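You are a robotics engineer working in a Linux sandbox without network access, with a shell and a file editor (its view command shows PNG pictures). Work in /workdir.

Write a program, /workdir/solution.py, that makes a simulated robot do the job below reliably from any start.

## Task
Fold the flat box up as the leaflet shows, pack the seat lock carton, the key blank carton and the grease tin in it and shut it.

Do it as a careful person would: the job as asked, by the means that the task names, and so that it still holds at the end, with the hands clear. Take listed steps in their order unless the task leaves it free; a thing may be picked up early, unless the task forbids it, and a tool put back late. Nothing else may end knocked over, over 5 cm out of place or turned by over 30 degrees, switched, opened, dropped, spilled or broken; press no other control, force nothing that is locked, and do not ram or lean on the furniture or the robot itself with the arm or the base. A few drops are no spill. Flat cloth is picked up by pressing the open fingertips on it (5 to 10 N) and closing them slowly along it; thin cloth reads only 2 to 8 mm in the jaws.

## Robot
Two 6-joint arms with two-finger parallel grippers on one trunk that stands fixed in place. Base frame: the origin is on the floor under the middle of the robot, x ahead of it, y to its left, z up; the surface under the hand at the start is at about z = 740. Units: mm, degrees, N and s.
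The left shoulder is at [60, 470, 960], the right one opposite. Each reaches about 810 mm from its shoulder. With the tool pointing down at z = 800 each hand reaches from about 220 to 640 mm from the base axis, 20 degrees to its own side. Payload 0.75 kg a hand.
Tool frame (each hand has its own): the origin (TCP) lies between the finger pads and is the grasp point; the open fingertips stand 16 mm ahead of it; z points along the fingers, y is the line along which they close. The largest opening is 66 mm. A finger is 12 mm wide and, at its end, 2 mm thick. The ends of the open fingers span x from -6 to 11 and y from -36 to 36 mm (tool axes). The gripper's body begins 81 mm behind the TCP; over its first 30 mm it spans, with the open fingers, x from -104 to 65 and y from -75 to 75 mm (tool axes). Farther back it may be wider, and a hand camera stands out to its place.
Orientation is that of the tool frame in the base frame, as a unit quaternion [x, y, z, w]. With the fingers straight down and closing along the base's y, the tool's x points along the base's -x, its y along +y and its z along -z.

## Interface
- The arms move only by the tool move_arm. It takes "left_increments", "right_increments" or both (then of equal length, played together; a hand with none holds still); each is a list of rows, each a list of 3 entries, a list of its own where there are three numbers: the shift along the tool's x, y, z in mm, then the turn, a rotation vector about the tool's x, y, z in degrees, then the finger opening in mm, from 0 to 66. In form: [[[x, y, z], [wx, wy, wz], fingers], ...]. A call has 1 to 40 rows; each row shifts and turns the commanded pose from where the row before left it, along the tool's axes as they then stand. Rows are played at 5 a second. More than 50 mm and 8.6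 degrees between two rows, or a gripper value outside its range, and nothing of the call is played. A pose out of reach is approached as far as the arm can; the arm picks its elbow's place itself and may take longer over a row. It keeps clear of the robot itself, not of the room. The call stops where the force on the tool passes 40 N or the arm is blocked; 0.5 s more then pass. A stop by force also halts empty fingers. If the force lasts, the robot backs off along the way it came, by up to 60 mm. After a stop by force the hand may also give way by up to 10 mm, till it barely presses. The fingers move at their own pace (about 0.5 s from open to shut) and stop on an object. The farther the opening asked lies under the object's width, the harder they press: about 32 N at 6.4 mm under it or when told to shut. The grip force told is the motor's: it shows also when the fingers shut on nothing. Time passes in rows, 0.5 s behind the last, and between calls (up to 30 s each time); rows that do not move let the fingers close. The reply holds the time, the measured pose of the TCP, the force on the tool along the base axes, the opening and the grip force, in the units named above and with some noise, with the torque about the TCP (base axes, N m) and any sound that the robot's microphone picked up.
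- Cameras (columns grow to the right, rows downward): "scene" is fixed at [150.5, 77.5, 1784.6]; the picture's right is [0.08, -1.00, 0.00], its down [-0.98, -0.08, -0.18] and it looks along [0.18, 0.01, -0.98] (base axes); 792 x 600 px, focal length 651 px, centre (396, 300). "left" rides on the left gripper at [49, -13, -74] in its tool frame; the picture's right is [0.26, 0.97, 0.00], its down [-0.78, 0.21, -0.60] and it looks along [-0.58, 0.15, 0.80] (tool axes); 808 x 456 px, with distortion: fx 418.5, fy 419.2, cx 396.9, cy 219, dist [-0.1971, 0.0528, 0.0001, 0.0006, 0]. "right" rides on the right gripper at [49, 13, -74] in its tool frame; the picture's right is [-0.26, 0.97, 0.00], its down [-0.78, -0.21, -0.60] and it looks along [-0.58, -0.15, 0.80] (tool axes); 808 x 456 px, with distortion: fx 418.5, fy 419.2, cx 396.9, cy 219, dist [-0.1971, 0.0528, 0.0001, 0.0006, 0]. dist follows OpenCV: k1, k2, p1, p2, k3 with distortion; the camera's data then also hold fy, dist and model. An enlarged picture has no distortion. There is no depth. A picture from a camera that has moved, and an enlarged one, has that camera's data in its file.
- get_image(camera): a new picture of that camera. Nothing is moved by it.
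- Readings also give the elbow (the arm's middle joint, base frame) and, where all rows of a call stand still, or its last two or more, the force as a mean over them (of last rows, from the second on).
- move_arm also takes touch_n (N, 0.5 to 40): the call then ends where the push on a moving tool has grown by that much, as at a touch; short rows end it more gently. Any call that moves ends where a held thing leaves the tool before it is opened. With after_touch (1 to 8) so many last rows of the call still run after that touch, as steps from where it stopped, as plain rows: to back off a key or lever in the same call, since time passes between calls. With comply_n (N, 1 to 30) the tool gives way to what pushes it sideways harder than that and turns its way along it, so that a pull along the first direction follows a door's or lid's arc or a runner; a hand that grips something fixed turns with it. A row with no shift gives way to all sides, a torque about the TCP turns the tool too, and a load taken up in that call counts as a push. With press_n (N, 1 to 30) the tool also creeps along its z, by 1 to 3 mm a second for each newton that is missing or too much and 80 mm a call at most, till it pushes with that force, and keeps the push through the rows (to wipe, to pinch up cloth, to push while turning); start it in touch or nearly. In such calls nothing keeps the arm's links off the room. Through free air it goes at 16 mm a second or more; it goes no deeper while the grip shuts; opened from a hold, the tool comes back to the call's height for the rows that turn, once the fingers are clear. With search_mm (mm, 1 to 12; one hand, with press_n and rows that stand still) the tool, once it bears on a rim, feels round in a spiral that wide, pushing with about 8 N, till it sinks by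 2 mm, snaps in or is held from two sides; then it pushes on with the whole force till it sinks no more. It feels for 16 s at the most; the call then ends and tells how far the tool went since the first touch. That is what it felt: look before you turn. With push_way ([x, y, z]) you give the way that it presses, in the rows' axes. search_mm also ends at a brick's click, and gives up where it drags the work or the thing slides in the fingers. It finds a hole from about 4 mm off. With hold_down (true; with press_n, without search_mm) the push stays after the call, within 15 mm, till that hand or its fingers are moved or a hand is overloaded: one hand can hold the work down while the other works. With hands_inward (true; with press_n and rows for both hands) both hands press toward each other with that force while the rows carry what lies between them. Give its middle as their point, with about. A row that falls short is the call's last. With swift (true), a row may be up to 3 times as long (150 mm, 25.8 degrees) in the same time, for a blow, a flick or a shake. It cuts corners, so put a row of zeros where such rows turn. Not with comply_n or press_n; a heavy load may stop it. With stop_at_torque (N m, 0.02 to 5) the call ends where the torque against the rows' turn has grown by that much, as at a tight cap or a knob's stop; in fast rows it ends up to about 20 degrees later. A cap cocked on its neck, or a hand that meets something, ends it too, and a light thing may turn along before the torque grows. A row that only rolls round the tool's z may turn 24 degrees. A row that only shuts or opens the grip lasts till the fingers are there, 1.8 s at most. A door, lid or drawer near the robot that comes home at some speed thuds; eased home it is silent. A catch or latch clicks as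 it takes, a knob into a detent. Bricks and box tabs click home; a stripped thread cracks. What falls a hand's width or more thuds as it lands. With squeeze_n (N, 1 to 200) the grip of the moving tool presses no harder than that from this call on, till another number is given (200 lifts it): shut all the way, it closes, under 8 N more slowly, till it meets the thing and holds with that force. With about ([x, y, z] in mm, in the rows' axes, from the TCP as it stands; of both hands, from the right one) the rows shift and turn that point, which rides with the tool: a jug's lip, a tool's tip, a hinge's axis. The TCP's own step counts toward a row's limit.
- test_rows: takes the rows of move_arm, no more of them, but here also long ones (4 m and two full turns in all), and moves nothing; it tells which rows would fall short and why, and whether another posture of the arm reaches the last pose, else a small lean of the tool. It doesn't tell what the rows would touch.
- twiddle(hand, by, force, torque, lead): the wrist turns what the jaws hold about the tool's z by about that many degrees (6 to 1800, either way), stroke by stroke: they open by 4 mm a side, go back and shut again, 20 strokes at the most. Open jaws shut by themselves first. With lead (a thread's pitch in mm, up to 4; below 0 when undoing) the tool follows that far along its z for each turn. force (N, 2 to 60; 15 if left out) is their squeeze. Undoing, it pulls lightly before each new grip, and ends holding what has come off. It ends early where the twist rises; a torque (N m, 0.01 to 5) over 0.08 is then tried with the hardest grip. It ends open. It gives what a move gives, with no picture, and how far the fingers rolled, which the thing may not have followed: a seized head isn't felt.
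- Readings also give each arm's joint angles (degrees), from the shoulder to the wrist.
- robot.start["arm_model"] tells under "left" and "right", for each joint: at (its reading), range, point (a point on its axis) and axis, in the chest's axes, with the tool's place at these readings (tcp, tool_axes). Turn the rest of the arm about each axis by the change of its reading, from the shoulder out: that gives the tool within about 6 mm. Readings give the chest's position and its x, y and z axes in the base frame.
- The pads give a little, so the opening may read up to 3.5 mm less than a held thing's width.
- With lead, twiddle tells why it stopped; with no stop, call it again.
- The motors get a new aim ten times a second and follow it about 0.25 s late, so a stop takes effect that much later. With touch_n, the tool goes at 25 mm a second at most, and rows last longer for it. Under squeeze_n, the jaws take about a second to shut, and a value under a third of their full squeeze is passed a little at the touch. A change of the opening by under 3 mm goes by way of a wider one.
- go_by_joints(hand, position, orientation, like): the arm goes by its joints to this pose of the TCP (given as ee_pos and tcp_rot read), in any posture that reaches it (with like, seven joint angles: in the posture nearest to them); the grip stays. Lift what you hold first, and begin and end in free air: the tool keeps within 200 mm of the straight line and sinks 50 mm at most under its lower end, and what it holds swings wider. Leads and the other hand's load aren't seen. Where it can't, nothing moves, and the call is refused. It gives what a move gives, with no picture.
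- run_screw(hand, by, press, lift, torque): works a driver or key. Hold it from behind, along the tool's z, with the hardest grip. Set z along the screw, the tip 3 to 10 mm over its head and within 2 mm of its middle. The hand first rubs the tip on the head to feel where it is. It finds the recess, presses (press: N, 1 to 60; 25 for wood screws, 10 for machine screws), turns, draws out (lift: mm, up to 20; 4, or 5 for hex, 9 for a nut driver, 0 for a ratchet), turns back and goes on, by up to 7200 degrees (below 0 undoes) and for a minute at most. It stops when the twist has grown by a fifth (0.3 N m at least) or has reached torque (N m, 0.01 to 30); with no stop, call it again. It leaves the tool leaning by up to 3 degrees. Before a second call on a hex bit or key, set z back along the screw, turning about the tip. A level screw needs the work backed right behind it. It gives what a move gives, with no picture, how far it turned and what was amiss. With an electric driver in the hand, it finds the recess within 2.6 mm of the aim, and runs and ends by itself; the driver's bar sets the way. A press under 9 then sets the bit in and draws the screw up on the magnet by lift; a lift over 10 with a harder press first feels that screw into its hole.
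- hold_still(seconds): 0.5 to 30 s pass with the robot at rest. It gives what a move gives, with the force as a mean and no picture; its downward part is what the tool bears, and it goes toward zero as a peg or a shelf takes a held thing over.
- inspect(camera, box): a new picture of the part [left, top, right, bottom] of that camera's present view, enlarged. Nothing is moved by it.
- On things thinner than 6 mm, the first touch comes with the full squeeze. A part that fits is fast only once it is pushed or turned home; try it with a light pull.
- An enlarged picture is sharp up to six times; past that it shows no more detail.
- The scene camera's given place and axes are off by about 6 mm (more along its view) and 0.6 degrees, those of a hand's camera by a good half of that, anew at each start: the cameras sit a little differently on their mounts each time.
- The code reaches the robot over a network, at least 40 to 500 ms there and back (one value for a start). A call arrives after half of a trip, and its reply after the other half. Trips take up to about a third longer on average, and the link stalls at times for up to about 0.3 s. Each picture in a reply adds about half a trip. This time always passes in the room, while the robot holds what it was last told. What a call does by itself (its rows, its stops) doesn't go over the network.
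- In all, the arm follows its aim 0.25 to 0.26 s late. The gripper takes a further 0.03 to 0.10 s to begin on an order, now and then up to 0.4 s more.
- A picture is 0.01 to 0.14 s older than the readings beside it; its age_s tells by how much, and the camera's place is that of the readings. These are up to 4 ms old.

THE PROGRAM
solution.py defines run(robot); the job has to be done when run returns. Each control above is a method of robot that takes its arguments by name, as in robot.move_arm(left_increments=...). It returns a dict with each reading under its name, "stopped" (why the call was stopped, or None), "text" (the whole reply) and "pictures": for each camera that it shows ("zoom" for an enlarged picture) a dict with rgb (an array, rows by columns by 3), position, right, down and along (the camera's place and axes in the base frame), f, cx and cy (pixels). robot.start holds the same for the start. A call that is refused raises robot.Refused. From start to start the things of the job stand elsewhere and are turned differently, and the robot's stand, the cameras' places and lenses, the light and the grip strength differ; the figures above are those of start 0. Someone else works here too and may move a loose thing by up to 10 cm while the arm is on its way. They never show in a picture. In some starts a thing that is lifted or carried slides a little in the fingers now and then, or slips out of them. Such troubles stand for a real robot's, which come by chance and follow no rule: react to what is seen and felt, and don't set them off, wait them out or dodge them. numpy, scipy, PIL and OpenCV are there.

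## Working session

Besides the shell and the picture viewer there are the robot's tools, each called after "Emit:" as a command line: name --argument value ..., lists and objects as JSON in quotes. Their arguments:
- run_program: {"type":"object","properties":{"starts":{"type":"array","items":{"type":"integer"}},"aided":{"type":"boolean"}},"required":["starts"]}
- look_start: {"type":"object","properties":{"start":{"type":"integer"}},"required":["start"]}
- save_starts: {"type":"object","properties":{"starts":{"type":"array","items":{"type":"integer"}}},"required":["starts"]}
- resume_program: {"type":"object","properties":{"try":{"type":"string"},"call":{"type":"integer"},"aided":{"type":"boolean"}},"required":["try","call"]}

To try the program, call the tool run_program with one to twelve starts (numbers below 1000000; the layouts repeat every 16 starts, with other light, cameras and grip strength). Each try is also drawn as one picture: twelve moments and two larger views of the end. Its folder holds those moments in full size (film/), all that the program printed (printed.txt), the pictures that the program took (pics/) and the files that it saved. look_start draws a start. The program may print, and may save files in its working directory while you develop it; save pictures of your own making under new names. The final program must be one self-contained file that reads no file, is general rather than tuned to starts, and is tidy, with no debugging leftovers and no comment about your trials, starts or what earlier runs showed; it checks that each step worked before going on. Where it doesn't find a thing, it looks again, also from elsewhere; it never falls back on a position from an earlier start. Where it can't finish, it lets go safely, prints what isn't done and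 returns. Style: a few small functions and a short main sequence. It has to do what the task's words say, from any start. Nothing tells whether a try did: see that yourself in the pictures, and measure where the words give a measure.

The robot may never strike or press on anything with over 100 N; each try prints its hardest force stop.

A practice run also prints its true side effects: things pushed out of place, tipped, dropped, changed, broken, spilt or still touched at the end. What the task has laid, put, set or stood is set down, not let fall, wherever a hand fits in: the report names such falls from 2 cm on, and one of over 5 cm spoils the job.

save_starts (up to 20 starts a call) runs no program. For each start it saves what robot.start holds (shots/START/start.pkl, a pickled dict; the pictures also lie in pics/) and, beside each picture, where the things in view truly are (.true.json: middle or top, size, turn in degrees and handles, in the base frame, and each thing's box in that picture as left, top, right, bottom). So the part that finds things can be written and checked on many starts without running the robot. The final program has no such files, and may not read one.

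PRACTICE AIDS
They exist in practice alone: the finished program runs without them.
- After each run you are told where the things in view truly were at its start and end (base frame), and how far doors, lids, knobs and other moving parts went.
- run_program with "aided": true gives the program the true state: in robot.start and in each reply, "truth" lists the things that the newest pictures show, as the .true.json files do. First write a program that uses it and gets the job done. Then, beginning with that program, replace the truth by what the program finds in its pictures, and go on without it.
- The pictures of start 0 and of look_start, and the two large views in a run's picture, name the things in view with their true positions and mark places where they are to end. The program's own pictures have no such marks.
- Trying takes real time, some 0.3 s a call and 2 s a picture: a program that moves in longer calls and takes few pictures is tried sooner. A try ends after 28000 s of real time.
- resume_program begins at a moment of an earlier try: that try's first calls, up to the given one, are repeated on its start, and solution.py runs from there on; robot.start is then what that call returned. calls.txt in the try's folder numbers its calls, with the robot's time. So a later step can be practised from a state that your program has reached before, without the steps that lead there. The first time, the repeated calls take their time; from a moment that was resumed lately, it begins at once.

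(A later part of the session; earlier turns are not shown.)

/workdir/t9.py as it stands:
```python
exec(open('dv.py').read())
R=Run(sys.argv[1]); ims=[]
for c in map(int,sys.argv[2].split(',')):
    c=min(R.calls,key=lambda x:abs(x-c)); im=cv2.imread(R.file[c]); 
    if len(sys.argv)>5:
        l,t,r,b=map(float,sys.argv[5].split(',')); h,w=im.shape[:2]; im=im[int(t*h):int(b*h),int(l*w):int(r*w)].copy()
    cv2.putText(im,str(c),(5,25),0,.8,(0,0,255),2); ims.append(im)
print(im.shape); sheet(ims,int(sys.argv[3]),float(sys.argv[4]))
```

View /workdir/runs/059_start1/film.png

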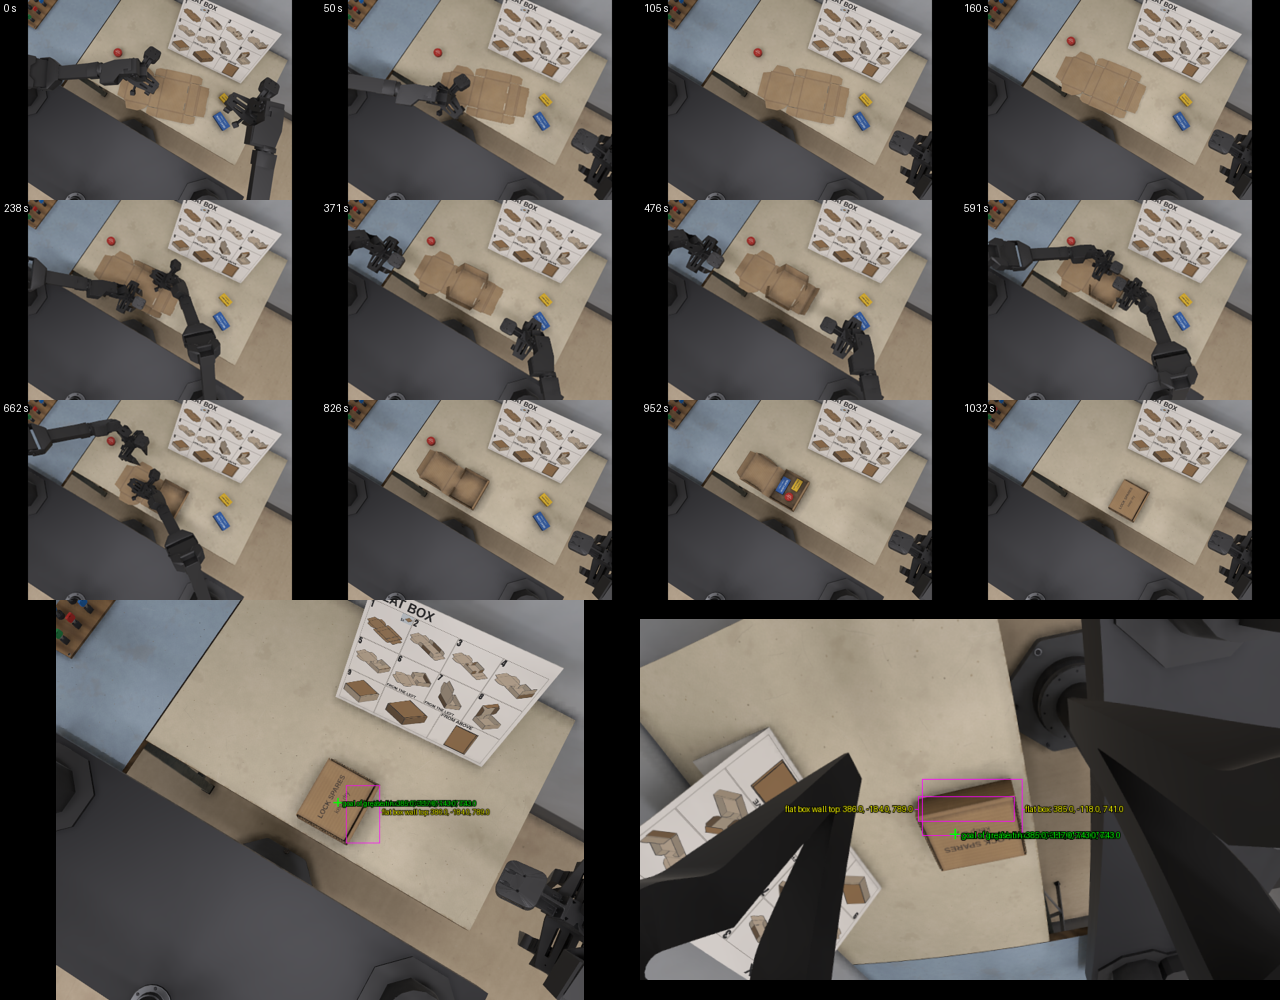

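```bash
cd /workdir; for s in 1 10 14; do echo "--- $s"; awk '/== .* lock_front/,/== .*turn_ear/' runs/059_start$s/log.txt | cut -c1-170 | head -28; done; python3 t9.py 059_start6 283,285,287,289,291,293 3 0.8 0.15,0.15,0.85,0.85
```

```text
--- 1
== 302 lock_front front
  bring 302
      306  l e[3.2 1.1 0.7] F[-5.  6.  9.] w66/0 | (388,10,1.6) front46 top29 inner22 FS65 FFE70 FBE70 NS73 NFE72 NBE70
      308  l e[-1.   0.9 -0.9] F[-7.  5.  9.] w65/0 | (387,10,1.4) front44 top29 inner22 FS65 FFE70 FBE70 NS92 NFE88 NBE67
      310  l e[-0.2 -0.2  1.3] F[-8.  6. 15.] w65/0 | (387,8,0.7) front44 top29 inner22 FS66 FFE70 FBE68 NS92 NFE88 NBE66
      312  l e[4.8 3.3 1.4] F[ 2.  2. 14.] w45/0 | (388,8,0.9) front41 top29 inner22 FS85 FFE81 FBE65 NS84 NFE80 NBE70
      314  l e[4.9 3.3 2. ] F[-8. 10. 18.] w28/0 | (388,4,0.5) front41 top29 inner22 FS92 FFE88 FBE64 NS90 NFE87 NBE69
  look 316 hold (389,4,0.6) err(5.5,1.0,-0.0) front41/38 top29/53 inner22/0 FS92 FFE88/85 FBE64/72 NS90/88 NFE87/81 NBE69/76
      320  r e[ 0.8 -0.6 -2.3] F[-7. -8.  3.] w45/0 l e[5.8 1.7 2.2] F[-2.  6. 13.] w28/0 | (389,2,0.5) front85 top49 inner30 FS92 FFE90 FBE64 NS91 NFE89 NBE69
      322  r e[ 1.4 -1.3 -3.4] F[-7. -9.  3.] w45/0 l e[5.9 1.6 2.3] F[-1.  2. 13.] w28/0 | (389,2,0.5) front90 top65 inner39 FS92 FFE90 FBE63 NS91 NFE90 NBE69
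      324  r e[ 2.8 -2.2 -0.8] F[ -8. -12.   6.] w35/1 | (389,2,0.4) front90 top78 inner50 FS92 FFE90 FBE63 NS91 NFE90 NBE68
  NOTE 325 stopped in row 3 (right hand): the held thing left the tool; the commanded pose is now the measured one
      327  l e[5.5 3.3 1.2] F[ 4.  0. 10.] w29/0 r e[-0.6 -4.  -7.9] F[-1. -2.  6.] w25/13 | (389,-0,0.0) front90 top95 inner62 FS92 FFE90 FBE58 NS92 NFE90 NBE64
      328  r e[-0.6 -4.  -7.9] F[-1. -2.  6.] w25/13 | (389,-0,0.0) front90 top95 inner62 FS92 FFE90 FBE58 NS92 NFE90 NBE64
      330  r e[ 0.4 -3.6  5.5] F[-4. -6. 27.] w26/15 | (389,-0,0.0) front90 top95 inner63 FS92 FFE90 FBE58 NS92 NFE90 NBE63
  NOTE 331 stopped in row 2 (right hand): the held thing left the tool; the commanded pose is now the measured one
  NOTE 332 stopped in row 1 (right hand): the held thing left the tool; the commanded pose is now the measured one
      334  l e[5.8 4.1 1. ] F[ 6. -1.  8.] w29/0 r e[ 2.2 -4.9 -0.5] F[-12. -19.  16.] w18/5 | (390,0,0.3) front89 top75 inner95 FS92 FFE90 FBE58 NS92 NFE90 NBE63
      335  l e[5.8 4.1 1. ] F[ 6. -1.  8.] w29/0 r e[ 2.2 -4.9 -0.5] F[-12. -19.  16.] w18/5 | (390,0,0.3) front89 top75 inner95 FS92 FFE90 FBE58 NS92 NFE90 NBE63
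      336  r e[ 2.2 -4.9 -0.5] F[-12. -19.  16.] w18/5 | (390,0,0.3) front89 top75 inner95 FS92 FFE90 FBE58 NS92 NFE90 NBE63
      338  r e[ 2.7 -5.3 -0.4] F[8. 9. 2.] w12/8 | (390,1,0.5) front90 top69 inner109 FS92 FFE90 FBE59 NS92 NFE90 NBE63
      340  r e[ 2.7 -4.3  0.2] F[10. 12. -0.] w9/22 | (390,1,0.6) front90 top70 inner110 FS92 FFE90 FBE59 NS92 NFE90 NBE63
      342  r e[ 2.  -3.7 -0.1] F[ 5.  4. -1.] w11/0 | (390,1,0.3) front90 top73 inner106 FS92 FFE90 FBE59 NS92 NFE90 NBE63
      344  r e[ 1.8 -4.6 -0.5] F[ -7. -11.  11.] w15/0 | (390,1,0.3) front90 top73 inner106 FS92 FFE90 FBE58 NS92 NFE90 NBE63
      348  l e[5.2 4.5 0.9] F[0. 3. 4.] w28/0 | (390,-0,0.7) front90 top74 inner104 FS92 FFE90 FBE59 NS91 NFE90 NBE63
  look 355  (390,-0,0.9) err(5.2,1.0,-0.2) front90 top75/85 inner104/77 FBE59/72 NFE90/95 NBE62/76
  NOTE 358 heard: click, click
      359  r e[-1.7  1.1  0.1] F[ 1.  2. 18.] w60/0 | (390,0,1.0) front90 top81 inner98 FS89 FFE90 FBE59 NS89 NFE90 NBE62
--- 10
== 342 lock_front front
  bring 342
      346  r e[ 1.  -0.2  0.3] F[-5. -4.  8.] w66/0 | (385,-14,-1.3) front47 top30 inner21 FS66 FFE71 FBE71 NS72 NFE72 NBE73
      348  r e[-1.4 -0.2 -1.3] F[-8. -4.  8.] w66/0 | (385,-14,-0.9) front44 top30 inner21 FS66 FFE71 FBE71 NS90 NFE86 NBE70
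      350  r e[-1.5  0.8  0.9] F[-10.  -5.  17.] w65/0 | (386,-13,-0.8) front44 top30 inner21 FS68 FFE71 FBE71 NS89 NFE86 NBE70
      352  r e[ 3.4 -2.2  1.5] F[ 4. -0. 10.] w45/0 | (386,-13,-1.0) front41 top30 inner21 FS84 FFE80 FBE69 NS83 NFE79 NBE73
      354  r e[ 4.4 -2.4  2.7] F[-8. -9. 21.] w28/0 | (387,-11,-0.7) front40 top30 inner21 FS92 FFE88 FBE71 NS88 NFE84 NBE75
  look 356 hold (387,-11,-0.7) err(7.5,1.1,0.2) front40 top30/50 inner21/0 FS92 FFE88/84 FBE71 NS88 NFE84/80 NBE75/71
      360  l e[ 1.2  2.9 -2.6] F[-8. 10.  3.] w45/0 r e[ 5.7 -0.8  3.2] F[-2. -5. 14.] w28/0 | (388,-9,-0.7) front81 top53 inner31 FS92 FFE89 FBE70 NS88 NFE89 NBE75
      362  l e[ 1.4  3.9 -2.2] F[-8. 10.  4.] w45/0 r e[ 5.5 -0.7  3.1] F[-2. -4. 14.] w28/0 | (388,-9,-0.7) front90 top67 inner39 FS92 FFE90 FBE70 NS88 NFE90 NBE75
      364  l e[ 2.1  3.8 -1.4] F[-9. 11.  4.] w35/0 | (388,-9,-0.7) front90 top84 inner47 FS92 FFE90 FBE70 NS89 NFE90 NBE75
  NOTE 365 stopped in row 3 (left hand): the held thing left the tool; the commanded pose is now the measured one
      367  l e[-1.1  1.5 -5.8] F[-1.  2.  9.] w25/14 r e[ 5.6 -1.3  2.8] F[ 7.  2. 10.] w30/0 | (389,-9,-0.7) front90 top97 inner60 FS92 FFE90 FBE70 NS91 NFE90 NBE73
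      368  l e[-1.1  1.5 -5.8] F[-1.  2.  9.] w25/14 | (389,-9,-0.7) front90 top97 inner60 FS92 FFE90 FBE70 NS91 NFE90 NBE73
      370  l e[-0.1  1.1  6.4] F[-3.  5. 28.] w26/17 | (389,-9,-0.7) front90 top96 inner60 FS92 FFE90 FBE69 NS91 NFE90 NBE72
      372  l e[-0.   1.8  6.3] F[ 6. -8.  6.] w18/7 | (389,-9,-0.7) front90 top76 inner92 FS92 FFE90 FBE69 NS91 NFE90 NBE72
  NOTE 373 stopped in row 2 (left hand): the held thing left the tool; the commanded pose is now the measured one
  NOTE 374 heard: click, click
      375  l e[1.6 2.7 0.3] F[-4.  7. 11.] w11/5 r e[ 6.3 -2.8  2.5] F[ 2. -2. 17.] w29/0 | (390,-11,-1.0) front90 top80 inner99 FS92 FFE90 FBE71 NS91 NFE90 NBE73
      376  l e[1.6 2.7 0.3] F[-4.  7. 11.] w11/5 | (390,-11,-1.0) front90 top80 inner99 FS92 FFE90 FBE71 NS91 NFE90 NBE73
      378  l e[1.5 1.2 0.6] F[ 12. -15.   0.] w9/24 | (390,-11,-1.0) front90 top81 inner100 FS92 FFE90 FBE71 NS91 NFE90 NBE73
      380  l e[0.6 0.6 0.5] F[  8. -12.  -2.] w11/0 | (390,-10,-1.0) front90 top81 inner99 FS92 FFE90 FBE71 NS91 NFE90 NBE73
      382  l e[0.6 2.  0.2] F[-5.  7. 11.] w15/0 | (390,-10,-1.0) front90 top81 inner98 FS92 FFE90 FBE70 NS91 NFE90 NBE73
      386  r e[ 5.9 -2.7  2.8] F[ 2. -1.  7.] w29/0 | (390,-11,-1.0) front90 top81 inner98 FS92 FFE90 FBE71 NS91 NFE90 NBE73
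  look 393  (389,-10,-1.2) err(7.6,0.8,0.2) front90 top81/-7 inner98/89 FBE70/74 NFE90/85 NBE72
== 393 turn_ear far back ear
--- 14
== 446 lock_front front
  bring 446
      450  r e[ 2.1  0.  -0.5] F[-4. -5.  8.] w66/0 | (390,-24,-3.2) front47 top34 inner15 FS66 FFE71 FBE69 NS69 NFE72 NBE70
      452  r e[ 0.1 -0.2 -3. ] F[-4. -3.  6.] w66/0 | (389,-23,-3.1) front44 top34 inner15 FS66 FFE71 FBE69 NS88 NFE85 NBE66
      454  r e[ 0.1  0.1 -1. ] F[-5. -4. 13.] w65/0 | (390,-23,-3.0) front44 top34 inner15 FS67 FFE70 FBE69 NS88 NFE84 NBE67
      456  r e[ 4.6 -4.9 -1.1] F[ 2. -2. 10.] w45/0 | (392,-21,-4.2) front41 top34 inner15 FS84 FFE80 FBE63 NS82 NFE77 NBE66
      458  r e[ 3.7 -3.4 -0.6] F[-7. -8. 15.] w29/0 | (394,-13,-4.6) tilt4 front40 top34 inner15 back4 FS90 FFE87 FBE63 NS86 NFE82 NBE66
  look 460 hold (394,-13,-4.6) tilt4 err(6.5,-1.1,-0.5) front40 top34/50 inner15/0 back4/0 FS90 FFE87/77 FBE63 NS86/82 NFE82 NBE66/78
      464  l e[ 0.4  2.1 -3. ] F[-9.  9.  3.] w45/0 r e[ 4.  -1.8 -0.6] F[-6. -4. 13.] w29/0 | (394,-12,-4.6) front90 top56 inner20 FS92 FFE90 FBE60 NS88 NFE90 NBE63
      466  l e[ 2.3  2.6 -1.5] F[-8. 10.  5.] w45/0 r e[ 3.9 -1.5 -0.4] F[-4. -4. 12.] w29/0 | (394,-12,-4.6) front90 top72 inner34 FS92 FFE90 FBE60 NS88 NFE90 NBE63
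      468  l e[ 2.8  2.2 -0.9] F[-9. 10.  4.] w35/0 | (394,-12,-4.6) front90 top93 inner37 FS92 FFE90 FBE61 NS90 NFE90 NBE62
      470  l e[ 1.8  2.2 -2.6] F[-6.  7. 16.] w25/12 | (394,-12,-4.6) front90 top98 inner58 FS92 FFE90 FBE61 NS90 NFE90 NBE62
      472  l e[2.2 0.8 7.2] F[-6.  8. 27.] w27/16 | (394,-12,-4.6) front90 top98 inner59 FS92 FFE90 FBE61 NS90 NFE90 NBE62
      474  l e[2.3 1.7 7.2] F[-5.  7.  4.] w19/13 | (394,-12,-4.6) front90 top77 inner90 FS92 FFE90 FBE62 NS90 NFE90 NBE62
      476  l e[4.5 3.5 7.3] F[ 3. -1.  5.] w10/7 | (396,-13,-5.1) front90 top72 inner108 FS92 FFE90 FBE62 NS90 NFE90 NBE62
      478  l e[5.4 1.6 6.1] F[ 10. -11.   3.] w9/27 | (396,-13,-5.1) front90 top78 inner103 FS92 FFE90 FBE62 NS90 NFE90 NBE62
      480  l e[5.2 0.8 5.7] F[ 2. -2.  1.] w11/1 | (396,-13,-5.1) front90 top79 inner100 FS92 FFE90 FBE62 NS90 NFE90 NBE62
      482  l e[3.8 2.5 1.4] F[-10.  13.   9.] w16/0 | (396,-13,-5.1) front90 top79 inner100 FS92 FFE90 FBE62 NS90 NFE90 NBE62
      486  r e[ 4.6 -0.3 -0.1] F[-3. -3.  4.] w30/0 | (397,-12,-5.4) front90 top79 inner100 FS92 FFE90 FBE63 NS89 NFE90 NBE63
  look 491  (397,-12,-5.3) err(5.5,-1.2,-0.4) front90 top80/102 inner100/84 FBE63/68 NFE90/96 NBE62/78
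  NOTE 494 heard: click, click
      495  l e[-0.2 -1.4  1.9] F[ 2. -2. 21.] w59/0 | (397,-13,-5.8) front90 top81 inner98 FS89 FFE90 FBE63 NS89 NFE91 NBE62
  look 497 hold (397,-13,-5.8) err(5.7,-1.0,-0.1) front90 top81/90 inner98/90 FS89 FFE90 FBE63/68 NS89 NFE91 NBE62/78
      499  l e[-0.2 -1.4  1.9] F[-0.  0.  3.] w59/0 | (397,-13,-5.8) front90 top82 inner97 FS89 FFE90 FBE63 NS89 NFE90 NBE62
  look 504  (397,-13,-5.6) err(5.3,-0.8,-0.3) front89 top82/90 inner97/90 FBE63/69 NFE90 NBE62/78
== 504 turn_ear far back ear
(319, 565, 3)
```

View /workdir/pics/m.png

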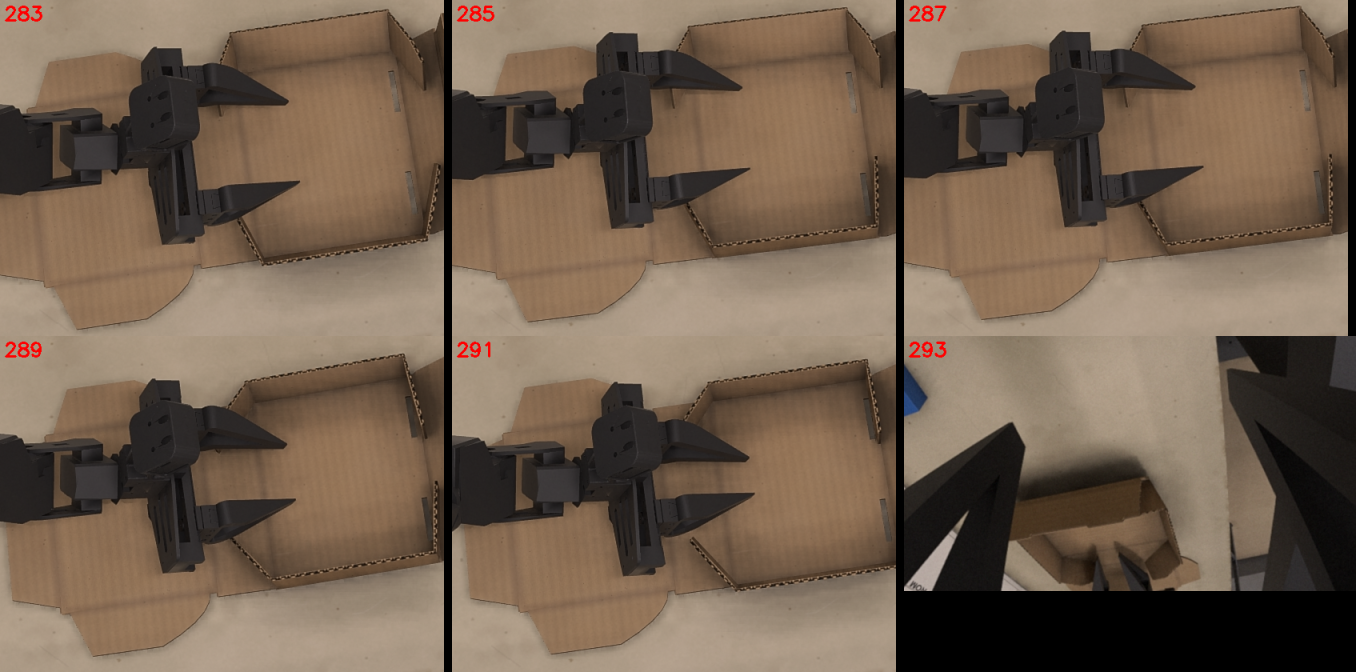

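```bash
cd /workdir; ls; wc -l src/*.py
```

```text
bot.py
build
cal.py
cal0.py
col.py
d1.py
dry.py
dry2.py
dry3.py
dry4.py
dv.py
e1.py
e10.py
e11.py
e12.py
e13.py
e14.py
e15.py
e16.py
e17.py
e18.py
e19.py
e2.py
e20.py
e21.py
e22.py
e23.py
e24.py
e25.py
e26.py
e3.py
e4.py
e5.py
e6.py
e7.py
e8.py
e9.py
ed.py
fits0.pkl
geo.py
kin.py
lay.pkl
lay.py
lib0.py
mk
model.py
mont.py
p1.py
p2.py
pics
plot.py
rect0.py
runs
shape.py
shots
sk.py
sk2.py
solution.py
src
src_058
src_059
start0
t1.py
t10.py
t11.py
t12.py
t13.py
t14.py
t15.py
t2.py
t3.py
t4.py
t5.py
t6.py
t7.py
t8.py
t9.py
tv1.py
v1.py
v2.py
v3.py
v4.py
v5.py
v6.py
vis.py
  263 src/a_arms.py
  392 src/b_vision.py
  427 src/c_job.py
  315 src/d_skills.py
  107 src/e_main.py
  130 src/z_dev.py
 1634 total
```

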